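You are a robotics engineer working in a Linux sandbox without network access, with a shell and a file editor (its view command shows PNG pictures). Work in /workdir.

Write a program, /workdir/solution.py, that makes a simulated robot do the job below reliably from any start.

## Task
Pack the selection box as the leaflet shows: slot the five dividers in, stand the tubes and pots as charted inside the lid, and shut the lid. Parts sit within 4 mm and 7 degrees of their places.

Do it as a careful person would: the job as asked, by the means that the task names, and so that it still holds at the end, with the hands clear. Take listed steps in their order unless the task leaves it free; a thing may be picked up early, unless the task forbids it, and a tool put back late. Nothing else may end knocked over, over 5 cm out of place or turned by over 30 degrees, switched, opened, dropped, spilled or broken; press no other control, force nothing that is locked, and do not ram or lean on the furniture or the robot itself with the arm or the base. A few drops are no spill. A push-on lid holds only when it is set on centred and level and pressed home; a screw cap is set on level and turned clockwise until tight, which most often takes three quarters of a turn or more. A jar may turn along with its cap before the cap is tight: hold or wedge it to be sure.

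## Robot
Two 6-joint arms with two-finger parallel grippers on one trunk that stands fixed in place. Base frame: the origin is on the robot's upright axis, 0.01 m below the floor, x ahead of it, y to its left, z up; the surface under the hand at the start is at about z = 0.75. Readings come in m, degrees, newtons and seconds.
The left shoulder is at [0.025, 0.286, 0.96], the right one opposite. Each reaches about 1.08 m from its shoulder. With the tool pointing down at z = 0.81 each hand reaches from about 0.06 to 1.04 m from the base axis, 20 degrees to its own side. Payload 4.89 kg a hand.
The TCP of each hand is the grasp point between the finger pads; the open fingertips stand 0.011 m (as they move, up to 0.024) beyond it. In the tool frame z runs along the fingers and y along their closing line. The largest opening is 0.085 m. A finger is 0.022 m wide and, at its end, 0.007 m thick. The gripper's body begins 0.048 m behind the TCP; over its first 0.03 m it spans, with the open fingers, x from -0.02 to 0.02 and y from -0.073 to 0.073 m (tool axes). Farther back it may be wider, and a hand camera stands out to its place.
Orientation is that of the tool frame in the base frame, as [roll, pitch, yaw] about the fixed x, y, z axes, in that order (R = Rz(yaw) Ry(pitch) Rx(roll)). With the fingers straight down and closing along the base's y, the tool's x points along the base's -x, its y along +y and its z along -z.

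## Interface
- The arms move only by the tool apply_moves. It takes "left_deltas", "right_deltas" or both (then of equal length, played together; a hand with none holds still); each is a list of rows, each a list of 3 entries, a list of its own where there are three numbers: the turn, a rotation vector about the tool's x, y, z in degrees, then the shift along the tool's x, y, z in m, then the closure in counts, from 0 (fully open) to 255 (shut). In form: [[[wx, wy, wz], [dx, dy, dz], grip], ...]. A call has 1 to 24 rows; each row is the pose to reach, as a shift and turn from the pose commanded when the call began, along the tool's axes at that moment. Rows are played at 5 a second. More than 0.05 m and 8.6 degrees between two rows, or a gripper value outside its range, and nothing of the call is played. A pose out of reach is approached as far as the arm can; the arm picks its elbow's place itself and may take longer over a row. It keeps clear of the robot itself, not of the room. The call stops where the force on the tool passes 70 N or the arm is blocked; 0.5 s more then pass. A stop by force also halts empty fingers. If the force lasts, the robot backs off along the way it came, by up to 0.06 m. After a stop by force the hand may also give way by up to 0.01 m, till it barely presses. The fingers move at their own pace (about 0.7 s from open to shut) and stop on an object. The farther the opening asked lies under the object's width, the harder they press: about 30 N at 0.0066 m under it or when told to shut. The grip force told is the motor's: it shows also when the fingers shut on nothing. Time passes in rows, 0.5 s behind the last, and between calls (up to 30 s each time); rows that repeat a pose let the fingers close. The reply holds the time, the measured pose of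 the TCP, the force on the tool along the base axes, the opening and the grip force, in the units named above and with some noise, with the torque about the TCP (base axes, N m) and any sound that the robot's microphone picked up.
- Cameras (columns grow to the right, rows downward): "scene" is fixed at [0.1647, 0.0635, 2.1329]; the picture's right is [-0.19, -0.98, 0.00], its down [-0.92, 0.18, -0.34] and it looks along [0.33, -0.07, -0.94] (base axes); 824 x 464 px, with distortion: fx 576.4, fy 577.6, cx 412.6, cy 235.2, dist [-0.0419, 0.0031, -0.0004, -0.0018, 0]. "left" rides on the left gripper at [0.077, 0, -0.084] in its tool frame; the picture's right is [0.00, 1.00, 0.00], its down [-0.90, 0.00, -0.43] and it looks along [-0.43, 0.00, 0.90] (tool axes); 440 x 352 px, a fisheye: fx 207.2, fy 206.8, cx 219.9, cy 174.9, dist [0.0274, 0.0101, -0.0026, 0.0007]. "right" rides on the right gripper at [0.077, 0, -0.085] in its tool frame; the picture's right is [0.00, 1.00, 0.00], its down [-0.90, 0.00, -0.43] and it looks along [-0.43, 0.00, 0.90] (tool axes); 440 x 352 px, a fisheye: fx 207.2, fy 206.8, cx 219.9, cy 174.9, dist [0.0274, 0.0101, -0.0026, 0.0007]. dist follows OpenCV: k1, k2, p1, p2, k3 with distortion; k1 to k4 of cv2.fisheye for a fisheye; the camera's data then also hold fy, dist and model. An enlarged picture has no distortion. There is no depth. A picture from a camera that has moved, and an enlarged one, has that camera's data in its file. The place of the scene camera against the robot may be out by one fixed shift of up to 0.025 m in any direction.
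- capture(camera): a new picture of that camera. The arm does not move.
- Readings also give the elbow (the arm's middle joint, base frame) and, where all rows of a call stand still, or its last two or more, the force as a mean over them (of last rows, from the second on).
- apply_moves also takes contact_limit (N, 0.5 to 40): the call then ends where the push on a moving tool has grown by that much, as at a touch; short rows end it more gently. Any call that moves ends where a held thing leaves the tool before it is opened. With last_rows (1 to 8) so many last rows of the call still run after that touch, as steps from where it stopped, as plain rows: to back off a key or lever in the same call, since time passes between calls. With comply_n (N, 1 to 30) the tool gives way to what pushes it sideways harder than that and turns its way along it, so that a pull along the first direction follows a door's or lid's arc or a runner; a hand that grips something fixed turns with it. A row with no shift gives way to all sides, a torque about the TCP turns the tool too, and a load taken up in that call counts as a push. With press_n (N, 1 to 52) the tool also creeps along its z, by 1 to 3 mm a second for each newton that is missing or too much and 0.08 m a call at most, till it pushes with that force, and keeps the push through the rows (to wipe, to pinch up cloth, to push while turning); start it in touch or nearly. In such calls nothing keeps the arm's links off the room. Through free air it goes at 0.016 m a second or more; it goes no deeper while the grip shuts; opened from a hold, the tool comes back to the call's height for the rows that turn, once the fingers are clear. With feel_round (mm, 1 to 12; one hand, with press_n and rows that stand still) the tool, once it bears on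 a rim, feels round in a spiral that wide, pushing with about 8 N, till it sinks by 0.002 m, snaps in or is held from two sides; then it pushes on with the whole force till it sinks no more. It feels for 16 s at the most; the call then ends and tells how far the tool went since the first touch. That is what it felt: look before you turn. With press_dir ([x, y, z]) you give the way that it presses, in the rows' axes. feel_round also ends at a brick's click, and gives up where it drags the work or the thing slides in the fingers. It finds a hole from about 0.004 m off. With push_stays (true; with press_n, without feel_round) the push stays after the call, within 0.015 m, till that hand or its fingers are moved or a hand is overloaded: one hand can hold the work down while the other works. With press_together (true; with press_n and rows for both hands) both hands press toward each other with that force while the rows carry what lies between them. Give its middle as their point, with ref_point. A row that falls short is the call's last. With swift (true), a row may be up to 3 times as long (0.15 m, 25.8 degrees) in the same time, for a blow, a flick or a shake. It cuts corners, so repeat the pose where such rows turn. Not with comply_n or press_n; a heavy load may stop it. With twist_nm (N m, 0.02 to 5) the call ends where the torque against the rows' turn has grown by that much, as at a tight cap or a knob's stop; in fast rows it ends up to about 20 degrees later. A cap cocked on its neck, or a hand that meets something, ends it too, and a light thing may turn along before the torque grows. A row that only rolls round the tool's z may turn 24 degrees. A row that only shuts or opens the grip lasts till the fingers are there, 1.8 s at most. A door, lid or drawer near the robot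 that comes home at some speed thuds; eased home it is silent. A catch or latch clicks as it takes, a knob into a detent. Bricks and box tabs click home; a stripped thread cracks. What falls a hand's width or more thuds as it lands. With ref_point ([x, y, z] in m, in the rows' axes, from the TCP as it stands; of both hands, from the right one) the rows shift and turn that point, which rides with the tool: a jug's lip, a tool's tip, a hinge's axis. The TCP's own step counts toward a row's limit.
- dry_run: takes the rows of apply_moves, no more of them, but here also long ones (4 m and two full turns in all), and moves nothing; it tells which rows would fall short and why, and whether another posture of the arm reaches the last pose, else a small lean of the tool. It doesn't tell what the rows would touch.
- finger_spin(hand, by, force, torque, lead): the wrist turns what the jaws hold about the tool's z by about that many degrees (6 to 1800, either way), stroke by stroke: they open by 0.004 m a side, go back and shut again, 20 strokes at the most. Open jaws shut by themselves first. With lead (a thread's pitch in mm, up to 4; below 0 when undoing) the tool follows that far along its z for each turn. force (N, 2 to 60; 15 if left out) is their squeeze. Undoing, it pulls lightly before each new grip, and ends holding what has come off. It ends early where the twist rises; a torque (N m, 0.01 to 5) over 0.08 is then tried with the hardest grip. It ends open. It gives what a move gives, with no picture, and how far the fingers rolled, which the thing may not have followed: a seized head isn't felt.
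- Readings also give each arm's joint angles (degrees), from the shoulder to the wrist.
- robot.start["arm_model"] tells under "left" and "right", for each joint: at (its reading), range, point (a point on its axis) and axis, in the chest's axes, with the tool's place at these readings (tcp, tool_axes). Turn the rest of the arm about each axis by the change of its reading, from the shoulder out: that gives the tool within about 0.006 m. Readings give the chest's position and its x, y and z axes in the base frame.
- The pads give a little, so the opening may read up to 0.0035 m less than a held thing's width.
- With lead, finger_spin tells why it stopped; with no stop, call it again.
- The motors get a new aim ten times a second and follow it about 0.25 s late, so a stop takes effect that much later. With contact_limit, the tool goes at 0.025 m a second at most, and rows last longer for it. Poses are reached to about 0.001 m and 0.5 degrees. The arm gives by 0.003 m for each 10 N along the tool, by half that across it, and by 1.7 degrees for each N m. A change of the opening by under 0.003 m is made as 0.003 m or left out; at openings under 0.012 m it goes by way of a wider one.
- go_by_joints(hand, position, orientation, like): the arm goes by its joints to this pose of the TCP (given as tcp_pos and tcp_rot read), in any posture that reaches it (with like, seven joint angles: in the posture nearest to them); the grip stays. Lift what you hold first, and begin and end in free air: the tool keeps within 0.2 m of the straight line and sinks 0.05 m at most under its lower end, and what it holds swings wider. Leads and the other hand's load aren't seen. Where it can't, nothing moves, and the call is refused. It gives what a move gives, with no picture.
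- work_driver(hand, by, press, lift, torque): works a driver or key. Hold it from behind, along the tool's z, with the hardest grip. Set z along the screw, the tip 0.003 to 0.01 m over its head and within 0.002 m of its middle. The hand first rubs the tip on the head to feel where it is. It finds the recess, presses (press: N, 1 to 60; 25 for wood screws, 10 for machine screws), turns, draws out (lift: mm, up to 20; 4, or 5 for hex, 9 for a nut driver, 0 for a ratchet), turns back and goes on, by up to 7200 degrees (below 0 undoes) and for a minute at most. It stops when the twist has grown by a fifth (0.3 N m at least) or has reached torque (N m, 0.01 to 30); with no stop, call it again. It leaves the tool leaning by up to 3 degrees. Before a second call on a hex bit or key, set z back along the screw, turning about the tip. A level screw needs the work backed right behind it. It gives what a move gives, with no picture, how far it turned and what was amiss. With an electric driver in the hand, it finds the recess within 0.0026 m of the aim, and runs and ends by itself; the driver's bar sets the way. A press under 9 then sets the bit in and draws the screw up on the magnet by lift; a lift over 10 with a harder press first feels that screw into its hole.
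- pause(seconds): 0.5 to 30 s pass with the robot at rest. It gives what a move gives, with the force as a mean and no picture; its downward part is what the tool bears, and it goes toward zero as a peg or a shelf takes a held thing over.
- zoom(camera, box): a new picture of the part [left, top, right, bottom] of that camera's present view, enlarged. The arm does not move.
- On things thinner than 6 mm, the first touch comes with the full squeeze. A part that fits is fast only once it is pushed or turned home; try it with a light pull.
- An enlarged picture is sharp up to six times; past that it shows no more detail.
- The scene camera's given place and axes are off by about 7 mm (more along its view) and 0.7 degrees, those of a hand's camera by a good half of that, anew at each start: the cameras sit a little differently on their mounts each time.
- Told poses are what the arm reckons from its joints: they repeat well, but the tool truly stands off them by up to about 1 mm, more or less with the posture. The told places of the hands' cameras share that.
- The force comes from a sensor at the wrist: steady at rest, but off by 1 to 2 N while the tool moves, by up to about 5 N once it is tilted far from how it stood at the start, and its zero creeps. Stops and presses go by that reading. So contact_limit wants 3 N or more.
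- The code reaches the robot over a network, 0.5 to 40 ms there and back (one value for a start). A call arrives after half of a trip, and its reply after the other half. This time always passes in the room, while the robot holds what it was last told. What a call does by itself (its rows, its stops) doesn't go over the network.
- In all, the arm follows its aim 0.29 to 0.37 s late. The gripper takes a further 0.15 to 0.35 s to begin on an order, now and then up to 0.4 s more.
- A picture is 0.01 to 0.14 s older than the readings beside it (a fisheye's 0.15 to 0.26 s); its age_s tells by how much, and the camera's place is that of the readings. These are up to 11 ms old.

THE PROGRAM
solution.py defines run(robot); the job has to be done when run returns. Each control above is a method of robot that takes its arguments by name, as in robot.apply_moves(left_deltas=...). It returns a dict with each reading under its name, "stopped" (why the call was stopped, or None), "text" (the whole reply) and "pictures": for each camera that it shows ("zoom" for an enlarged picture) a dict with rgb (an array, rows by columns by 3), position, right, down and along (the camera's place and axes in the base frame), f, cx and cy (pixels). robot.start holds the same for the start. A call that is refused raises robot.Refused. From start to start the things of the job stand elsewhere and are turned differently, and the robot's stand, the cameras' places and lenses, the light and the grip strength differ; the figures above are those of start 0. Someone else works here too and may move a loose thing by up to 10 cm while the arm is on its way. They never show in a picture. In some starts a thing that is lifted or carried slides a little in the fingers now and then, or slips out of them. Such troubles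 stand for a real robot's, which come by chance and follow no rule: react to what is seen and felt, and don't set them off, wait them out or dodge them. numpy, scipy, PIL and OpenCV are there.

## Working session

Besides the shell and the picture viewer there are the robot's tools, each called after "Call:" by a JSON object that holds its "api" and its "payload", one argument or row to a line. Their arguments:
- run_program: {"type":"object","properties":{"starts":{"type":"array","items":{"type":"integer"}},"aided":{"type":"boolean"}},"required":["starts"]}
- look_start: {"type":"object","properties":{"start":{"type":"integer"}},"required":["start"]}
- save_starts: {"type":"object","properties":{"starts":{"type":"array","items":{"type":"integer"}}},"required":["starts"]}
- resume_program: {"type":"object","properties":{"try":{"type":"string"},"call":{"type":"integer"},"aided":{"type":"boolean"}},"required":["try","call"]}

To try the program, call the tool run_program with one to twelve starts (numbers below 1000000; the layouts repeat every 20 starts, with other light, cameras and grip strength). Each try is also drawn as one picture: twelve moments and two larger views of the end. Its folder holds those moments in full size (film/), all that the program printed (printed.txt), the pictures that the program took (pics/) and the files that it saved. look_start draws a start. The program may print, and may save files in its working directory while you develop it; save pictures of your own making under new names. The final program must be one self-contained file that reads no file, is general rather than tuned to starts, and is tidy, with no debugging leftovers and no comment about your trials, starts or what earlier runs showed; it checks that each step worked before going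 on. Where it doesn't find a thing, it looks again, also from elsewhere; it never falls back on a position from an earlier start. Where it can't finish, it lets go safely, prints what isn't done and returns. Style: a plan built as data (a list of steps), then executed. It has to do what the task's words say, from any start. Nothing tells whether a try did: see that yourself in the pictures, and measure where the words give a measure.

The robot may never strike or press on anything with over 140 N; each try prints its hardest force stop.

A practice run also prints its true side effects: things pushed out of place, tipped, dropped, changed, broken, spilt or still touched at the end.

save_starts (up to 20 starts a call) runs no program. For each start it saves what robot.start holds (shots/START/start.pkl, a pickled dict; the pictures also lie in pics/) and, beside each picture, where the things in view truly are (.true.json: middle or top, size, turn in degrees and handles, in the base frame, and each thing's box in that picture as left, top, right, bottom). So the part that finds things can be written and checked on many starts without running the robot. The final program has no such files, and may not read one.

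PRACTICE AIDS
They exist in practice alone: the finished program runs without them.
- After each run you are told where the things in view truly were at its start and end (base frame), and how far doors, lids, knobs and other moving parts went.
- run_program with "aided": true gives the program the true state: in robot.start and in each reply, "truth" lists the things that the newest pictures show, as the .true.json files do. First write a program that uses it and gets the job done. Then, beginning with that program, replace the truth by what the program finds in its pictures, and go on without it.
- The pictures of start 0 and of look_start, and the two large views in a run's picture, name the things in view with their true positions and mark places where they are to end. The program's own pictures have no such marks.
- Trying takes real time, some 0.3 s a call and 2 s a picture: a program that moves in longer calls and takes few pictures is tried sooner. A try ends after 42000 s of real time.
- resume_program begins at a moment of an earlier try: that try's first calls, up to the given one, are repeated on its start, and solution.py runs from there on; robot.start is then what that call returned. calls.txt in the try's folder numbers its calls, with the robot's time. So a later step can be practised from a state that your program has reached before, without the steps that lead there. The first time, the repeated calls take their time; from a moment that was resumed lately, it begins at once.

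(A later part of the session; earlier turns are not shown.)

Call:
{"api": "run_program", "payload": {
  "starts": [111,113,117,118,119,100,101,104,106,108,109,112],
  "aided": true
}}

```text
start 111: the program ran to its end; ended at 868 s after 450 calls; force stops 0; side effects: none; picture: runs/013_start111/film.png
truly, at the start (base frame, m): selection box middle [0.773, 0.111, 0.754], turned -90.0 degrees; long divider middle [0.856, 0.361, 0.76], turned -77.0 degrees; short divider middle [0.753, 0.401, 0.76], turned 13.0 degrees; short divider middle [0.762, 0.361, 0.76], turned 13.0 degrees; short divider middle [0.771, 0.321, 0.76], turned 13.0 degrees; short divider middle [0.78, 0.281, 0.76], turned 13.0 degrees; green straw tube middle [0.929, -0.093, 0.76], turned -53.0 degrees; purple straw tube middle [0.941, 0.188, 0.76], turned 14.0 degrees; red straw tube middle [0.836, -0.081, 0.76], turned 72.0 degrees; orange straw tube middle [0.648, -0.048, 0.76], turned 116.0 degrees; yellow straw tube middle [1.009, -0.117, 0.76], turned -9.0 degrees; red sherbet pot middle [0.901, 0.131, 0.759], turned -136.0 degrees; orange sherbet pot middle [0.748, -0.082, 0.759], turned 51.0 degrees; yellow sherbet pot middle [0.898, -0.015, 0.759], turned -98.0 degrees; green sherbet pot middle [0.667, 0.041, 0.759], turned 133.0 degrees; purple sherbet pot middle [0.594, -0.185, 0.759], turned -56.0 degrees
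truly, at the end (base frame, m): selection box middle [0.774, 0.111, 0.754], turned -90.0 degrees; long divider middle [0.774, 0.111, 0.756], turned -90.0 degrees; short divider middle [0.773, 0.182, 0.756], turned 0.0 degrees; short divider middle [0.774, 0.134, 0.756], turned 0.0 degrees; short divider middle [0.774, 0.088, 0.756], turned 0.0 degrees; short divider middle [0.774, 0.041, 0.756], turned 0.0 degrees; green straw tube middle [0.797, 0.205, 0.764], turned -67.0 degrees; purple straw tube middle [0.797, 0.158, 0.764], turned 14.0 degrees; red straw tube middle [0.796, 0.111, 0.764], turned 72.0 degrees; orange straw tube middle [0.797, 0.066, 0.764], turned 122.0 degrees; yellow straw tube middle [0.899, -0.159, 0.76], turned -23.0 degrees; red sherbet pot middle [0.901, 0.131, 0.759], turned -136.0 degrees; orange sherbet pot middle [0.748, -0.082, 0.759], turned 51.0 degrees; yellow sherbet pot middle [0.898, -0.015, 0.759], turned -98.0 degrees; green sherbet pot middle [0.667, 0.041, 0.759], turned 133.0 degrees; purple sherbet pot middle [0.594, -0.185, 0.759], turned -56.0 degrees
fill cell 5 of the back row: the yellow tube slipped out of the fingers
fill cell 5 of the back row: not to be seen: yellow tube
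fill cell 5 of the back row: not to be seen: yellow tube
fill cell 5 of the back row: not to be seen: yellow tube
Not done: fill cell 5 of the back row; fill cell 1 of the front row; fill cell 2 of the front row; fill cell 3 of the front row; fill cell 4 of the front row; fill cell 5 of the front row; check the packing; shut the lid

start 113: the program ran to its end; ended at 698 s after 390 calls; force stops 0; side effects: none; picture: runs/013_start113/film.png
truly, at the start (base frame, m): selection box middle [0.81, -0.246, 0.749], turned 83.0 degrees; long divider middle [0.902, 0.038, 0.755], turned -125.0 degrees; short divider middle [0.863, 0.142, 0.755], turned -35.0 degrees; short divider middle [0.839, 0.108, 0.755], turned -35.0 degrees; short divider middle [0.815, 0.075, 0.755], turned -35.0 degrees; short divider middle [0.791, 0.041, 0.755], turned -35.0 degrees; green straw tube middle [0.76, -0.44, 0.755], turned 163.0 degrees; purple straw tube middle [0.497, -0.233, 0.755], turned 32.0 degrees; red straw tube middle [0.446, -0.433, 0.755], turned 106.0 degrees; orange straw tube middle [0.47, -0.366, 0.755], turned 156.0 degrees; yellow straw tube middle [0.706, -0.486, 0.755], turned 59.0 degrees; red sherbet pot middle [0.635, -0.268, 0.754], turned -47.0 degrees; orange sherbet pot middle [0.692, -0.188, 0.754], turned 8.0 degrees; yellow sherbet pot middle [0.659, -0.351, 0.754], turned -77.0 degrees; green sherbet pot middle [0.827, -0.428, 0.754], turned -65.0 degrees; purple sherbet pot middle [0.61, -0.08, 0.754], turned 161.0 degrees
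truly, at the end (base frame, m): selection box middle [0.812, -0.246, 0.749], turned 82.0 degrees; long divider middle [0.812, -0.246, 0.751], turned -98.0 degrees; short divider middle [0.802, -0.316, 0.751], turned -8.0 degrees; short divider middle [0.809, -0.269, 0.751], turned 172.0 degrees; short divider middle [0.816, -0.223, 0.751], turned -8.0 degrees; short divider middle [0.821, -0.176, 0.751], turned -8.0 degrees; purple straw tube middle [0.782, -0.289, 0.759], turned 99.0 degrees; red straw tube middle [0.788, -0.242, 0.759], turned 98.0 degrees; orange straw tube middle [0.795, -0.196, 0.759], turned 163.0 degrees; yellow straw tube middle [0.801, -0.149, 0.759], turned 66.0 degrees; red sherbet pot middle [0.822, -0.341, 0.758], turned -40.0 degrees; orange sherbet pot middle [0.829, -0.295, 0.758], turned 45.0 degrees; yellow sherbet pot middle [0.835, -0.25, 0.758], turned -56.0 degrees; green sherbet pot middle [0.842, -0.201, 0.758], turned -58.0 degrees; purple sherbet pot middle [0.848, -0.156, 0.758], turned 169.0 degrees
The box is packed and shut.

start 117: the program ran to its end; ended at 668 s after 373 calls; force stops 0; side effects: none; picture: runs/013_start117/film.png
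truly, at the start (base frame, m): selection box middle [0.626, 0.074, 0.756], turned -79.0 degrees; long divider middle [0.721, 0.319, 0.762], turned -91.0 degrees; short divider middle [0.631, 0.382, 0.762], turned -1.0 degrees; short divider middle [0.63, 0.341, 0.762], turned -1.0 degrees; short divider middle [0.629, 0.3, 0.762], turned -1.0 degrees; short divider middle [0.628, 0.259, 0.762], turned -1.0 degrees; green straw tube middle [0.511, 0.008, 0.762], turned -91.0 degrees; purple straw tube middle [0.586, -0.161, 0.762], turned 23.0 degrees; red straw tube middle [0.755, -0.259, 0.762], turned -68.0 degrees; orange straw tube middle [0.687, -0.229, 0.762], turned -16.0 degrees; yellow straw tube middle [0.74, -0.085, 0.762], turned -57.0 degrees; red sherbet pot middle [0.601, -0.274, 0.762], turned 38.0 degrees; yellow sherbet pot middle [0.816, -0.089, 0.762], turned -162.0 degrees; green sherbet pot middle [0.646, -0.121, 0.762], turned -118.0 degrees; purple sherbet pot middle [0.787, 0.104, 0.762], turned -127.0 degrees; selection box lid middle [0.707, 0.09, 0.811], turned to 112.0 degrees (shut 0.0, open 112.0)
truly, at the end (base frame, m): selection box middle [0.626, 0.074, 0.756], turned -79.0 degrees; long divider middle [0.626, 0.074, 0.758], turned -78.0 degrees; short divider middle [0.612, 0.143, 0.758], turned 11.0 degrees; short divider middle [0.621, 0.097, 0.758], turned 12.0 degrees; short divider middle [0.631, 0.051, 0.758], turned 12.0 degrees; short divider middle [0.64, 0.005, 0.758], turned 12.0 degrees; green straw tube middle [0.629, 0.17, 0.766], turned -94.0 degrees; purple straw tube middle [0.64, 0.124, 0.766], turned 19.0 degrees; red straw tube middle [0.649, 0.078, 0.766], turned -71.0 degrees; orange straw tube middle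 [0.658, 0.032, 0.766], turned -20.0 degrees; yellow straw tube middle [0.667, -0.014, 0.766], turned -16.0 degrees; red sherbet pot middle [0.585, 0.162, 0.766], turned 35.0 degrees; yellow sherbet pot middle [0.602, 0.069, 0.766], turned 179.0 degrees; green sherbet pot middle [0.612, 0.022, 0.766], turned -122.0 degrees; purple sherbet pot middle [0.621, -0.023, 0.766], turned -100.0 degrees; teal t-shirt middle [0.491, 0.725, 0.742], its own corners (two of the hem, then the upper outer ends) [[0.256, 0.512, 0.742], [0.21, 0.874, 0.743], [0.582, 1.014, 0.743], [0.651, 0.469, 0.743]], the middle of its top edge [0.713, 0.754, 0.742], 100% lying open
truly, parts that move: selection box lid turns from 0 (shut) to 112 (open) degrees: 112 at the start, -0 to 112.8 on the way, -0 at the end
The box is packed and shut.

start 118: the program ran to its end; ended at 727 s after 418 calls; force stops 0; side effects: none; picture: runs/013_start118/film.png
truly, at the start (base frame, m): selection box middle [0.723, 0.232, 0.756], turned -82.0 degrees; long divider middle [0.744, 0.489, 0.762], turned -109.0 degrees; short divider middle [0.678, 0.577, 0.762], turned -19.0 degrees; short divider middle [0.664, 0.539, 0.762], turned -19.0 degrees; short divider middle [0.651, 0.5, 0.762], turned -19.0 degrees; short divider middle [0.637, 0.461, 0.762], turned -19.0 degrees; green straw tube middle [0.577, -0.03, 0.762], turned 15.0 degrees; red straw tube middle [0.9, 0.057, 0.762], turned 26.0 degrees; orange straw tube middle [1.058, 0.114, 0.762], turned -136.0 degrees; yellow straw tube middle [0.604, 0.248, 0.762], turned 12.0 degrees; red sherbet pot middle [0.665, -0.014, 0.762], turned -100.0 degrees; orange sherbet pot middle [0.822, 0.005, 0.762], turned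 -146.0 degrees; yellow sherbet pot middle [0.802, 0.074, 0.762], turned 75.0 degrees; green sherbet pot middle [0.577, 0.182, 0.762], turned 90.0 degrees; purple sherbet pot middle [0.859, -0.07, 0.762], turned -13.0 degrees; powder hopper middle [0.855, -0.221, 0.778], turned 13.0 degrees
truly, at the end (base frame, m): selection box middle [0.66, 0.244, 0.756], turned -87.0 degrees; long divider middle [0.66, 0.244, 0.758], turned -87.0 degrees; short divider middle [0.656, 0.314, 0.758], turned 3.0 degrees; short divider middle [0.659, 0.268, 0.758], turned 3.0 degrees; short divider middle [0.661, 0.221, 0.758], turned 3.0 degrees; short divider middle [0.663, 0.173, 0.758], turned 3.0 degrees; green straw tube middle [0.677, 0.339, 0.766], turned 2.0 degrees; purple straw tube middle [0.681, 0.293, 0.766], turned 105.0 degrees; red straw tube middle [0.683, 0.245, 0.766], turned 29.0 degrees; orange straw tube middle [0.685, 0.198, 0.766], turned -118.0 degrees; yellow straw tube middle [0.687, 0.152, 0.766], turned 15.0 degrees; red sherbet pot middle [0.633, 0.337, 0.766], turned -97.0 degrees; green sherbet pot middle [0.64, 0.196, 0.766], turned 92.0 degrees; purple sherbet pot middle [0.641, 0.15, 0.766], turned -10.0 degrees; teal t-shirt middle [0.504, 0.875, 0.743], its own corners (two of the hem, then the upper outer ends) [[0.294, 0.638, 0.742], [0.209, 0.992, 0.743], [0.564, 1.172, 0.743], [0.691, 0.638, 0.743]], the middle of its top edge [0.722, 0.927, 0.742], 100% lying open
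truly, parts that move: selection box lid turns from 0 (shut) to 112 (open) degrees: 112 at the start, 112 to 120.2 on the way, 120.2 at the end
The box is packed and shut.

start 119: the program ran to its end; ended at 701 s after 359 calls; force stops 0; side effects: none; picture: runs/013_start119/film.png
truly, at the start (base frame, m): selection box middle [0.635, -0.1, 0.758], turned -92.0 degrees; long divider middle [0.704, 0.176, 0.764], turned -73.0 degrees; short divider middle [0.598, 0.208, 0.764], turned 17.0 degrees; short divider middle [0.61, 0.169, 0.764], turned 17.0 degrees; short divider middle [0.622, 0.129, 0.764], turned 17.0 degrees; short divider middle [0.634, 0.09, 0.764], turned 17.0 degrees; green straw tube middle [0.74, -0.388, 0.764], turned 122.0 degrees; red straw tube middle [0.537, -0.046, 0.764], turned 140.0 degrees; orange straw tube middle [0.425, -0.26, 0.764], turned -73.0 degrees; red sherbet pot middle [0.659, -0.331, 0.764], turned 58.0 degrees; orange sherbet pot middle [0.596, -0.37, 0.764], turned -27.0 degrees; yellow sherbet pot middle [0.532, -0.228, 0.764], turned -10.0 degrees; green sherbet pot middle [0.579, -0.293, 0.764], turned -106.0 degrees; purple sherbet pot middle [0.805, -0.213, 0.764], turned 40.0 degrees; divider holder middle [0.645, 0.158, 0.75], turned -73.0 degrees; selection box lid middle [0.718, -0.102, 0.813], turned to 112.0 degrees (shut 0.0, open 112.0)
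truly, at the end (base frame, m): selection box middle [0.634, -0.1, 0.758], turned -92.0 degrees; long divider middle [0.634, -0.1, 0.76], turned -92.0 degrees; short divider middle [0.636, -0.03, 0.76], turned -2.0 degrees; short divider middle [0.634, -0.076, 0.76], turned -2.0 degrees; short divider middle [0.633, -0.123, 0.76], turned -2.0 degrees; short divider middle [0.632, -0.17, 0.76], turned -2.0 degrees; green straw tube middle [0.779, -0.086, 0.757], turned 120.0 degrees; purple straw tube middle [0.746, -0.002, 0.764], turned 11.0 degrees; red straw tube middle [0.537, -0.046, 0.764], turned 140.0 degrees; orange straw tube middle [0.425, -0.26, 0.764], turned -73.0 degrees; yellow straw tube middle [0.735, -0.081, 0.764], turned -97.0 degrees; red sherbet pot middle [0.659, -0.331, 0.764], turned 58.0 degrees; orange sherbet pot middle [0.596, -0.37, 0.764], turned -27.0 degrees; yellow sherbet pot middle [0.532, -0.228, 0.764], turned -10.0 degrees; green sherbet pot middle [0.579, -0.293, 0.764], turned -106.0 degrees; purple sherbet pot middle [0.804, -0.213, 0.764], turned 40.0 degrees
truly, parts that move: selection box lid turns from 0 (shut) to 112 (open) degrees: 112 at the start, 112 to 112.7 on the way, 112.7 at the end
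fill cell 1 of the back row: the green tube slipped out of the fingers
fill cell 1 of the back row: not to be seen: green tube
fill cell 1 of the back row: not to be seen: green tube
fill cell 1 of the back row: not to be seen: green tube
Not done: fill cell 1 of the back row; fill cell 2 of the back row; fill cell 3 of the back row; fill cell 4 of the back row; fill cell 5 of the back row; fill cell 1 of the front row; fill cell 2 of the front row; fill cell 3 of the front row; fill cell 4 of the front row; fill cell 5 of the front row; check the packing; shut the lid

start 100: the program ran to its end; ended at 630 s after 369 calls; force stops 0; side effects: none; picture: runs/013_start100/film.png
truly, at the start (base frame, m): selection box middle [0.678, 0.041, 0.765], turned -65.0 degrees; long divider middle [0.593, 0.343, 0.771], turned -50.0 degrees; short divider middle [0.483, 0.331, 0.771], turned 40.0 degrees; short divider middle [0.509, 0.3, 0.771], turned 40.0 degrees; short divider middle [0.535, 0.268, 0.771], turned 40.0 degrees; short divider middle [0.562, 0.237, 0.771], turned 40.0 degrees; green straw tube middle [0.721, -0.143, 0.771], turned -11.0 degrees; purple straw tube middle [0.723, -0.264, 0.771], turned 171.0 degrees; red straw tube middle [0.786, -0.224, 0.771], turned 132.0 degrees; orange straw tube middle [0.503, -0.286, 0.771], turned -143.0 degrees; yellow straw tube middle [0.819, -0.113, 0.771], turned -83.0 degrees; red sherbet pot middle [0.661, -0.216, 0.771], turned -73.0 degrees; orange sherbet pot middle [0.952, -0.147, 0.771], turned -155.0 degrees; yellow sherbet pot middle [0.526, 0.015, 0.771], turned -107.0 degrees; green sherbet pot middle [0.533, 0.133, 0.771], turned -134.0 degrees; purple sherbet pot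 middle [0.644, -0.15, 0.771], turned 120.0 degrees
truly, at the end (base frame, m): selection box middle [0.678, 0.041, 0.765], turned -65.0 degrees; long divider middle [0.678, 0.041, 0.767], turned -65.0 degrees; short divider middle [0.648, 0.105, 0.767], turned 26.0 degrees; short divider middle [0.668, 0.062, 0.767], turned 26.0 degrees; short divider middle [0.688, 0.02, 0.767], turned 26.0 degrees; short divider middle [0.708, -0.023, 0.767], turned 26.0 degrees; green straw tube middle [0.658, 0.136, 0.775], turned -16.0 degrees; purple straw tube middle [0.68, 0.094, 0.775], turned 167.0 degrees; red straw tube middle [0.699, 0.052, 0.775], turned 128.0 degrees; orange straw tube middle [0.719, 0.009, 0.775], turned -147.0 degrees; red sherbet pot middle [0.617, 0.116, 0.775], turned -93.0 degrees; yellow sherbet pot middle [0.657, 0.03, 0.775], turned -112.0 degrees; green sherbet pot middle [0.677, -0.011, 0.775], turned -136.0 degrees; purple sherbet pot middle [0.697, -0.054, 0.775], turned 115.0 degrees; teal t-shirt middle [0.49, 0.754, 0.752], its own corners (two of the hem, then the upper outer ends) [[0.266, 0.529, 0.751], [0.202, 0.888, 0.752], [0.567, 1.046, 0.752], [0.663, 0.506, 0.752]], the middle of its top edge [0.71, 0.793, 0.751], 100% lying open
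The box is packed and shut.

start 101: the program ran to its end; ended at 714 s after 395 calls; force stops 0; side effects: none; picture: runs/013_start101/film.png
truly, at the start (base frame, m): selection box middle [0.779, -0.068, 0.748], turned -94.0 degrees; long divider middle [0.821, 0.214, 0.754], turned -84.0 degrees; short divider middle [0.723, 0.266, 0.754], turned 6.0 degrees; short divider middle [0.727, 0.226, 0.754], turned 6.0 degrees; short divider middle [0.731, 0.185, 0.754], turned 6.0 degrees; short divider middle [0.735, 0.144, 0.754], turned 6.0 degrees; green straw tube middle [0.845, -0.368, 0.754], turned -123.0 degrees; purple straw tube middle [0.649, -0.255, 0.754], turned 81.0 degrees; red straw tube middle [0.844, -0.258, 0.754], turned -89.0 degrees; orange straw tube middle [0.608, -0.327, 0.754], turned -92.0 degrees; yellow straw tube middle [0.924, -0.097, 0.754], turned 116.0 degrees; red sherbet pot middle [0.953, -0.163, 0.753], turned -124.0 degrees; orange sherbet pot middle [0.895, 0.095, 0.753], turned -71.0 degrees; yellow sherbet pot middle [0.992, -0.305, 0.753], turned -71.0 degrees; green sherbet pot middle [0.884, 0.014, 0.753], turned -96.0 degrees; purple sherbet pot middle [0.653, -0.004, 0.753], turned -83.0 degrees
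truly, at the end (base frame, m): selection box middle [0.657, 0.034, 0.748], turned -85.0 degrees; long divider middle [0.657, 0.033, 0.75], turned -85.0 degrees; short divider middle [0.651, 0.103, 0.75], turned 6.0 degrees; short divider middle [0.655, 0.057, 0.75], turned 5.0 degrees; short divider middle [0.66, 0.01, 0.75], turned 5.0 degrees; short divider middle [0.664, -0.037, 0.75], turned 5.0 degrees; green straw tube middle [0.672, 0.129, 0.758], turned -118.0 degrees; purple straw tube middle [0.677, 0.082, 0.758], turned 86.0 degrees; red straw tube middle [0.682, 0.035, 0.758], turned -100.0 degrees; orange straw tube middle [0.686, -0.011, 0.758], turned -87.0 degrees; yellow straw tube middle [0.689, -0.059, 0.758], turned 152.0 degrees; red sherbet pot middle [0.624, 0.123, 0.757], turned -116.0 degrees; orange sherbet pot middle [0.628, 0.078, 0.757], turned -66.0 degrees; yellow sherbet pot middle [0.635, 0.031, 0.757], turned -65.0 degrees; green sherbet pot middle [0.884, 0.014, 0.753], turned -96.0 degrees; purple sherbet pot middle [0.595, 0.008, 0.753], turned -32.0 degrees
truly, parts that move: selection box lid turns from 0 (shut) to 112 (open) degrees: 125 at the start, 125 to 125 on the way, 125 at the end
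fill cell 4 of the front row: the fingers missed the green pot
fill cell 4 of the front row: no clear way for the right hand
fill cell 4 of the front row: no clear way for the right hand
fill cell 4 of the front row: no clear way for the right hand
clear the hands: no clear way for the right hand
clear the hands: no clear way for the right hand
clear the hands: no clear way for the right hand
clear the hands: no clear way for the right hand
Not done: fill cell 4 of the front row; fill cell 5 of the front row; check the packing; shut the lid

start 104: the program ran to its end; ended at 659 s after 378 calls; force stops 0; side effects: none; picture: runs/013_start104/film.png
truly, at the start (base frame, m): selection box middle [0.497, 0.032, 0.76], turned -1.0 degrees; long divider middle [0.716, 0.283, 0.766], turned -63.0 degrees; short divider middle [0.606, 0.295, 0.766], turned 27.0 degrees; short divider middle [0.625, 0.259, 0.766], turned 27.0 degrees; short divider middle [0.644, 0.223, 0.766], turned 27.0 degrees; short divider middle [0.662, 0.186, 0.766], turned 27.0 degrees; green straw tube middle [0.614, -0.132, 0.766], turned -76.0 degrees; purple straw tube middle [0.837, -0.226, 0.766], turned 83.0 degrees; red straw tube middle [0.746, -0.204, 0.766], turned -165.0 degrees; orange straw tube middle [0.534, -0.346, 0.766], turned 107.0 degrees; yellow straw tube middle [0.531, -0.192, 0.766], turned 159.0 degrees; red sherbet pot middle [0.67, -0.179, 0.766], turned -73.0 degrees; orange sherbet pot middle [0.924, -0.207, 0.766], turned 64.0 degrees; yellow sherbet pot middle [0.696, -0.008, 0.766], turned 121.0 degrees; green sherbet pot middle [0.818, -0.104, 0.766], turned -122.0 degrees; purple sherbet pot middle [0.718, -0.083, 0.766], turned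 7.0 degrees
truly, at the end (base frame, m): selection box middle [0.498, 0.034, 0.76], turned -1.0 degrees; long divider middle [0.498, 0.034, 0.762], turned -1.0 degrees; short divider middle [0.428, 0.035, 0.762], turned 89.0 degrees; short divider middle [0.475, 0.034, 0.762], turned 89.0 degrees; short divider middle [0.521, 0.034, 0.762], turned 88.0 degrees; short divider middle [0.568, 0.033, 0.762], turned 89.0 degrees; green straw tube middle [0.405, 0.058, 0.77], turned -77.0 degrees; purple straw tube middle [0.452, 0.058, 0.77], turned 81.0 degrees; red straw tube middle [0.499, 0.057, 0.77], turned -166.0 degrees; orange straw tube middle [0.546, 0.058, 0.77], turned 107.0 degrees; yellow straw tube middle [0.592, 0.056, 0.77], turned 158.0 degrees; red sherbet pot middle [0.404, 0.012, 0.77], turned -73.0 degrees; yellow sherbet pot middle [0.498, 0.01, 0.77], turned 119.0 degrees; green sherbet pot middle [0.545, 0.008, 0.77], turned -124.0 degrees; purple sherbet pot middle [0.591, 0.009, 0.77], turned 5.0 degrees; teal t-shirt middle [0.512, 0.688, 0.747], its own corners (two of the hem, then the upper outer ends) [[0.284, 0.468, 0.746], [0.228, 0.828, 0.747], [0.596, 0.979, 0.747], [0.68, 0.436, 0.747]], the middle of its top edge [0.734, 0.722, 0.746], 100% lying open
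The box is packed and shut.

start 106: the program ran to its end; ended at 35 s after 26 calls; force stops 0; side effects: none; picture: runs/013_start106/film.png
truly, at the start (base frame, m): selection box middle [0.622, 0.041, 0.75], turned 95.0 degrees; long divider middle [0.709, 0.317, 0.756], turned -88.0 degrees; short divider middle [0.615, 0.375, 0.756], turned 2.0 degrees; short divider middle [0.616, 0.334, 0.756], turned 2.0 degrees; short divider middle [0.618, 0.293, 0.756], turned 2.0 degrees; short divider middle [0.619, 0.252, 0.756], turned 2.0 degrees; green straw tube middle [0.759, 0.082, 0.756], turned 18.0 degrees; purple straw tube middle [0.664, -0.223, 0.756], turned -103.0 degrees; red straw tube middle [0.84, 0.027, 0.756], turned 32.0 degrees; orange straw tube middle [0.73, -0.294, 0.756], turned -142.0 degrees; yellow straw tube middle [0.663, -0.298, 0.756], turned 111.0 degrees; red sherbet pot middle [0.832, -0.27, 0.756], turned -103.0 degrees; orange sherbet pot middle [0.556, -0.22, 0.756], turned 64.0 degrees; yellow sherbet pot middle [0.725, -0.078, 0.756], turned -14.0 degrees; green sherbet pot middle [0.771, -0.137, 0.756], turned -117.0 degrees; purple sherbet pot middle [0.462, -0.046, 0.756], turned -176.0 degrees
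truly, at the end (base frame, m): selection box middle [0.622, 0.041, 0.75], turned 95.0 degrees; long divider middle [0.709, 0.317, 0.756], turned -88.0 degrees; short divider middle [0.615, 0.375, 0.756], turned 2.0 degrees; short divider middle [0.616, 0.334, 0.756], turned 2.0 degrees; short divider middle [0.618, 0.293, 0.756], turned 2.0 degrees; short divider middle [0.619, 0.252, 0.756], turned 2.0 degrees; green straw tube middle [0.759, 0.082, 0.756], turned 18.0 degrees; purple straw tube middle [0.664, -0.223, 0.756], turned -103.0 degrees; red straw tube middle [0.84, 0.027, 0.756], turned 32.0 degrees; orange straw tube middle [0.73, -0.294, 0.756], turned -142.0 degrees; yellow straw tube middle [0.663, -0.298, 0.756], turned 111.0 degrees; red sherbet pot middle [0.832, -0.27, 0.756], turned -103.0 degrees; orange sherbet pot middle [0.556, -0.22, 0.756], turned 64.0 degrees; yellow sherbet pot middle [0.725, -0.078, 0.756], turned -14.0 degrees; green sherbet pot middle [0.771, -0.137, 0.756], turned -117.0 degrees; purple sherbet pot middle [0.462, -0.046, 0.756], turned -176.0 degrees
find the box: the box is not where it seemed to be
find the box: the box is not where it seemed to be
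find the box: the box is not where it seemed to be
find the box: the box is not where it seemed to be
Not done: find the box; calibrate the right camera; calibrate the left camera; find the dividers; read the chart in the lid; find the tubes and pots; slot in the long divider; slot in short divider 1; slot in short divider 2; slot in short divider 3; slot in short divider 4; fill cell 1 of the back row; fill cell 2 of the back row; fill cell 3 of the back row; fill cell 4 of the back row; fill cell 5 of the back row; fill cell 1 of the front row; fill cell 2 of the front row; fill cell 3 of the front row; fill cell 4 of the front row; fill cell 5 of the front row; check the packing; shut the lid

start 108: the program ran to its end; ended at 840 s after 492 calls; force stops 0; side effects: none; picture: runs/013_start108/film.png
truly, at the start (base frame, m): selection box middle [0.715, 0.085, 0.76], turned 53.0 degrees; long divider middle [0.896, 0.349, 0.766], turned -104.0 degrees; short divider middle [0.821, 0.431, 0.766], turned -14.0 degrees; short divider middle [0.812, 0.391, 0.766], turned -14.0 degrees; short divider middle [0.802, 0.351, 0.766], turned -14.0 degrees; short divider middle [0.793, 0.311, 0.766], turned -14.0 degrees; green straw tube middle [0.697, -0.139, 0.766], turned -140.0 degrees; purple straw tube middle [0.978, -0.187, 0.766], turned 177.0 degrees; red straw tube middle [0.977, -0.239, 0.766], turned 177.0 degrees; orange straw tube middle [0.755, -0.159, 0.766], turned 20.0 degrees; yellow straw tube middle [0.783, -0.214, 0.766], turned -104.0 degrees; red sherbet pot middle [0.589, -0.1, 0.766], turned -173.0 degrees; orange sherbet pot middle [0.602, -0.243, 0.766], turned -124.0 degrees; yellow sherbet pot middle [0.859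, -0.154, 0.766], turned 170.0 degrees; green sherbet pot middle [0.89, -0.09, 0.766], turned -33.0 degrees; purple sherbet pot middle [0.865, -0.007, 0.766], turned -105.0 degrees
truly, at the end (base frame, m): selection box middle [0.731, 0.069, 0.76], turned 48.0 degrees; long divider middle [0.731, 0.069, 0.762], turned -132.0 degrees; short divider middle [0.684, 0.016, 0.762], turned -42.0 degrees; short divider middle [0.716, 0.051, 0.762], turned -42.0 degrees; short divider middle [0.747, 0.086, 0.762], turned -42.0 degrees; short divider middle [0.778, 0.121, 0.762], turned -42.0 degrees; green straw tube middle [0.646, 0.017, 0.77], turned -138.0 degrees; purple straw tube middle [0.681, 0.05, 0.77], turned -135.0 degrees; red straw tube middle [0.71, 0.087, 0.77], turned 164.0 degrees; orange straw tube middle [0.744, 0.121, 0.77], turned 38.0 degrees; yellow straw tube middle [0.775, 0.155, 0.77], turned -102.0 degrees; red sherbet pot middle [0.685, -0.016, 0.77], turned -169.0 degrees; orange sherbet pot middle [0.716, 0.019, 0.77], turned -122.0 degrees; yellow sherbet pot middle [0.75, 0.053, 0.77], turned 158.0 degrees; green sherbet pot middle [0.782, 0.086, 0.77], turned -30.0 degrees; purple sherbet pot middle [0.813, 0.123, 0.77], turned -101.0 degrees
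The box is packed and shut.

start 109: the program ran to its end; ended at 617 s after 368 calls; force stops 0; side effects: none; picture: runs/013_start109/film.png
truly, at the start (base frame, m): selection box middle [0.753, -0.045, 0.752], turned -87.0 degrees; long divider middle [0.792, 0.224, 0.758], turned -89.0 degrees; short divider middle [0.699, 0.284, 0.758], turned 1.0 degrees; short divider middle [0.699, 0.243, 0.758], turned 1.0 degrees; short divider middle [0.7, 0.202, 0.758], turned 1.0 degrees; short divider middle [0.7, 0.161, 0.758], turned 1.0 degrees; green straw tube middle [0.916, -0.297, 0.758], turned 115.0 degrees; purple straw tube middle [0.548, -0.317, 0.758], turned 8.0 degrees; red straw tube middle [0.543, -0.001, 0.758], turned 141.0 degrees; orange straw tube middle [0.648, -0.178, 0.758], turned -149.0 degrees; yellow straw tube middle [0.658, -0.268, 0.758], turned -26.0 degrees; red sherbet pot middle [0.943, -0.182, 0.757], turned -76.0 degrees; orange sherbet pot middle [0.57, -0.154, 0.757], turned 54.0 degrees; yellow sherbet pot middle [0.821, -0.223, 0.757], turned 77.0 degrees; green sherbet pot middle [0.729, -0.227, 0.757], turned -17.0 degrees; purple sherbet pot middle [0.827, -0.283, 0.757], turned 62.0 degrees
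truly, at the end (base frame, m): selection box middle [0.754, -0.045, 0.752], turned -87.0 degrees; long divider middle [0.754, -0.045, 0.754], turned -87.0 degrees; short divider middle [0.75, 0.025, 0.754], turned 3.0 degrees; short divider middle [0.752, -0.022, 0.754], turned 3.0 degrees; short divider middle [0.755, -0.069, 0.754], turned 3.0 degrees; short divider middle [0.758, -0.116, 0.754], turned 3.0 degrees; green straw tube middle [0.772, 0.05, 0.762], turned 119.0 degrees; purple straw tube middle [0.775, 0.003, 0.762], turned 11.0 degrees; red straw tube middle [0.778, -0.044, 0.762], turned 144.0 degrees; orange straw tube middle [0.781, -0.09, 0.762], turned -146.0 degrees; yellow straw tube middle [0.783, -0.138, 0.762], turned -23.0 degrees; orange sherbet pot middle [0.728, 0.0, 0.761], turned 58.0 degrees; yellow sherbet pot middle [0.73, -0.047, 0.761], turned 87.0 degrees; green sherbet pot middle [0.733, -0.094, 0.761], turned -14.0 degrees; purple sherbet pot middle [0.736, -0.14, 0.761], turned 66.0 degrees
The box is packed and shut.

start 112: the program ran to its end; ended at 649 s after 374 calls; force stops 0; side effects: none; picture: runs/013_start112/film.png
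truly, at the start (base frame, m): selection box middle [0.701, 0.163, 0.759], turned -83.0 degrees; long divider middle [0.689, 0.441, 0.765], turned -102.0 degrees; short divider middle [0.611, 0.52, 0.765], turned -12.0 degrees; short divider middle [0.603, 0.48, 0.765], turned -12.0 degrees; short divider middle [0.594, 0.44, 0.765], turned -12.0 degrees; short divider middle [0.586, 0.4, 0.765], turned -12.0 degrees; green straw tube middle [0.571, 0.101, 0.765], turned 5.0 degrees; purple straw tube middle [0.873, -0.082, 0.765], turned 37.0 degrees; orange straw tube middle [0.607, -0.116, 0.765], turned -23.0 degrees; yellow straw tube middle [0.689, -0.155, 0.765], turned 166.0 degrees; red sherbet pot middle [0.511, 0.073, 0.764], turned 168.0 degrees; orange sherbet pot middle [0.814, 0.0, 0.764], turned 157.0 degrees; yellow sherbet pot middle [0.739, 0.005, 0.764], turned -88.0 degrees; green sherbet pot middle [0.444, -0.081, 0.764], turned 128.0 degrees; purple sherbet pot middle [0.812, -0.137, 0.764], turned 172.0 degrees; divider holder middle [0.628, 0.454, 0.751], turned -102.0 degrees
truly, at the end (base frame, m): selection box middle [0.702, 0.164, 0.759], turned -83.0 degrees; long divider middle [0.702, 0.164, 0.761], turned -83.0 degrees; short divider middle [0.693, 0.234, 0.761], turned 7.0 degrees; short divider middle [0.699, 0.187, 0.761], turned 7.0 degrees; short divider middle [0.705, 0.141, 0.761], turned 7.0 degrees; short divider middle [0.711, 0.094, 0.761], turned 7.0 degrees; green straw tube middle [0.712, 0.26, 0.769], turned 12.0 degrees; purple straw tube middle [0.719, 0.214, 0.769], turned 59.0 degrees; orange straw tube middle [0.731, 0.12, 0.769], turned -15.0 degrees; yellow straw tube middle [0.737, 0.074, 0.769], turned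 173.0 degrees; red sherbet pot middle [0.667, 0.254, 0.768], turned 175.0 degrees; orange sherbet pot middle [0.672, 0.209, 0.768], turned 164.0 degrees; yellow sherbet pot middle [0.678, 0.161, 0.768], turned -80.0 degrees; green sherbet pot middle [0.685, 0.115, 0.768], turned 135.0 degrees; purple sherbet pot middle [0.691, 0.068, 0.768], turned 179.0 degrees
truly, parts that move: selection box lid turns from 0 (shut) to 112 (open) degrees: 113.4 at the start, -0 to 114.4 on the way, -0 at the end
The box is packed and shut.
```

```bash
cd /workdir && python3 dev/ev.py runs/013_start{111,113,117,118,119,100,101,104,108,109,112} | cut -c1-150; head -12 runs/013_start106/log.txt
```

```text
== runs/013_start111
  162 in_hand short divider [ 0.6788  0.4566 -0.0215] 0.4587 0.9474 90 was [ 0.9 -0.1 -3. ] tilt 4 TRUE [ 0.2 -0.7 -3. ] tilt 4
  260 FAIL fill cell 5 of the back row the yellow tube slipped out of the fingers
  287 LOCATE yellow tube 400.7 0.1672 112 [114.0, 16.0] 176.7 TRUE [0.9 0.8 0. ] tilt 180
  320 FAIL fill cell 5 of the back row not to be seen: yellow tube
  335 LOCATE yellow tube 350 0.1746 118 [116.0, 18.0] 177.3 TRUE [-0.5  0.4 -0.2] tilt 180
  371 LOCATE yellow tube 133.6 0.1184 79 [93.0, 38.0] 149.7 TRUE [ 21.3 482.9  62.9] tilt 180
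  389 FAIL fill cell 5 of the back row not to be seen: yellow tube
  425 LOCATE yellow tube 140.4 0.1211 81 [90.0, 65.0] 147.3 TRUE [ 423.4 -161.7  195.9] tilt 180
  449 FAIL fill cell 5 of the back row not to be seen: yellow tube
  450 cpu 77.18
== runs/013_start113
  99 HANDOVER left [ 0.58   -0.17    0.8128] [0.0239 0.     0.0376]
  105 in_hand short divider [ 4.7446 -0.1754  1.7864] 2.201 0.1449 31 was [ 1.3 -0.3  0.6] tilt 24 TRUE [-3.  -0.1 -1. ] tilt 24
  390 cpu 32.5
== runs/013_start117
  373 cpu 38.22
== runs/013_start118
  78 seat [-0.104   0.2912 16.3759] 0.0025
  163 selection box shifted [0. 6. 0.] in apply_moves
  166 BOX MOVED?
  196 selection box shifted [-28.  -1.   9.] in apply_moves limit
  197 selection box shifted [-6.  0. -9.] in apply_moves
  203 BOX MOVED?
  245 selection box shifted [-16.   1.   9.] in apply_moves limit
  247 selection box shifted [-4.  0. -9.] in apply_moves
  247 ASIDE orange tube [0.58   0.05   0.7399] 0 45.9
  267 BOX MOVED?
  286 selection box shifted [-4.  6.  0.] in apply_moves
  290 BOX MOVED?
  405 selection box shifted [-6. -1.  0.] in apply_moves limit
  418 cpu 35.53
== runs/013_start119
  135 in_hand short divider [ 1.6557  0.1011 -0.1801] 0.2504 0.8942 93 was [ 1.4 -0.1 -3.1] tilt 4 TRUE [-0.3 -0.2 -2.9] tilt 4
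  173 FAIL fill cell 1 of the back row the green tube slipped out of the fingers
  187 LOCATE green tube 454.8 0.2822 186 [192.0, 0.0] 82.28 TRUE [-0.2  2.2 -1.8] tilt 89
  233 FAIL fill cell 1 of the back row not to be seen: green tube
  248 LOCATE green tube 439.5 0.3967 261 [260.0, 131.0] 87.62 TRUE [-0.8  0.6 -0.9] tilt 89
  294 FAIL fill cell 1 of the back row not to be seen: green tube
  309 LOCATE green tube 424.6 0.3982 262 [255.0, 123.0] 87.14 TRUE [-1.  -1.2 -0.9] tilt 89
  358 FAIL fill cell 1 of the back row not to be seen: green tube
  359 cpu 65.23
== runs/013_start100
  369 cpu 31.32
== runs/013_start101
  109 LOCATE green pot 652.2 0.6368 135 [137.0, 134.0] 0.8104 TRUE [-0.6  0.2 -0.8] tilt 0
  123 seat [-0.2244  0.0881 23.7857] 0.0024
  319 selection box shifted [-122.  103.    0.] in apply_moves
  321 BOX MOVED?
  395 FAIL fill cell 4 of the front row the fingers missed the green pot
  395 FAIL fill cell 4 of the front row no clear way for the right hand
  395 FAIL fill cell 4 of the front row no clear way for the right hand
  395 FAIL fill cell 4 of the front row no clear way for the right hand
  395 FAIL clear the hands no clear way for the right hand
  395 FAIL clear the hands no clear way for the right hand
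  395 FAIL clear the hands no clear way for the right hand
  395 FAIL clear the hands no clear way for the right hand
  395 cpu 39.98
== runs/013_start104
  347 PLACED green pot [-0.3 -2.3  0.1] tilt 0 True
  378 cpu 31.44
== runs/013_start108
  85 seat [ 0.3591 -0.4512  5.3719] 0.0025
  91 pressed 9.389
  92 PLACED long divider [-1.5 -0.8  7.7] tilt 5 False
  104 LOCATE long divider 1834 0.5894 244 [24.9, 3.9] 4.091 TRUE [-1.4 -0.  -2.2] tilt 5
  114 BOX MOVED?
  124 seat [-0.4162  0.0528  4.9934] 0.0025
  130 pressed 9.247
  131 PLACED long divider [0.8 0.  7.7] tilt 5 False
  144 LOCATE long divider 2228 0.6569 268 [2.4, 45.2] 4.644 TRUE [ 1.5  1.4 -2.1] tilt 5
  158 seat [ 0.5328 -0.3787  5.875 ] 0.0025
  164 pressed 9.481
  165 PLACED long divider [-1.2 -1.   7.7] tilt 5 False
  177 LOCATE long divider 1896 0.804 324 [2.4, 50.3] 5.451 TRUE [-0.8 -1.3 -1.3] tilt 5
  187 BOX MOVED?
  203 pressed -1.946
  204 PLACED long divider [ 0.4 -1.6 -2.3] tilt 0 True
  217 in_hand short divider [ 3.151  -0.507  -0.4073] 0.8212 0.9375 90 was [ 0.7 -0.4 -1.6] tilt 0 TRUE [-2.5  0.  -1.2] tilt 0
  226 pressed -1.556
  227 PLACED short divider [-0.1  0.4 -2.3] tilt 0 True
  238 in_hand short divider [ 3.5736  0.0644 -0.4634] 0.9435 0.9362 88 was [ 1.9 -0.5 -1.1] tilt 0 TRUE [-1.7 -0.6 -0.6] tilt 0
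  247 pressed -1.642
  248 PLACED short divider [ 0.3  0.6 -2.3] tilt 0 True
  259 in_hand short divider [ 3.545  -0.1855 -0.4616] 0.865 0.9677 90 was [ 1.7 -0.2 -1.6] tilt 0 TRUE [-1.8 -0.  -1.2] tilt 0
  268 pressed -1.77
  269 PLACED short divider [ 1.   0.4 -2.3] tilt 0 True
  283 seat [ 0.6784  0.0704 17.5818] 0.0025
  284 seat [ 0.1784 -0.2296 16.6818] 0.0025
  290 pressed -1.57
  291 PLACED short divider [ 0.1  0.1 -2.3] tilt 0 True
  294 MOVED green tube
  312 PLACED green tube [-0.9  1.6 -2.3] tilt 0 True
  333 PLACED purple tube [-0.2  0.5 -2.3] tilt 0 True
  351 PLACED red tube [ 0.6 -0.6 -2.3] tilt 0 True
  354 MOVED orange tube
  372 PLACED orange tube [ 0.6 -0.2 -2.3] tilt 0 True
  390 PLACED yellow tube [-0.1 -1.3 -2.3] tilt 0 True
  486 selection box shifted [ 22. -19.   0.] in apply_moves limit
  492 cpu 51.27
== runs/013_start109
  299 MOVED yellow pot
  368 cpu 33
== runs/013_start112
  374 cpu 29.87
[0] search leaflet [0.492 0.062] 4 0.7486
[4] leaflet [0.88  0.082] -2 0.9193
[4] search box [0.624 0.038] 96 1.065
[7] fit_box [0. 0. 0.] 0 0 0
[7] fit_box [0. 0. 0.] 0 0 0
[7] fit_box [0. 0. 0.] 0 0 0
[7] fit_box [ 0.0499  1.8998 -6.6572] -1.511 0.4382 39
[7] fit_box [-26.0692   2.4239 -11.352 ] 0.1434 0.5526 21
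[7] fit_box [-0.8862 -2.7464  1.3123] -1.601 0.5158 49
[7] FAIL find the box the box is not where it seemed to be
[10] search box [0.624 0.038] 96 1.219
[13] fit_box [0. 0. 0.] 0 0 0
```

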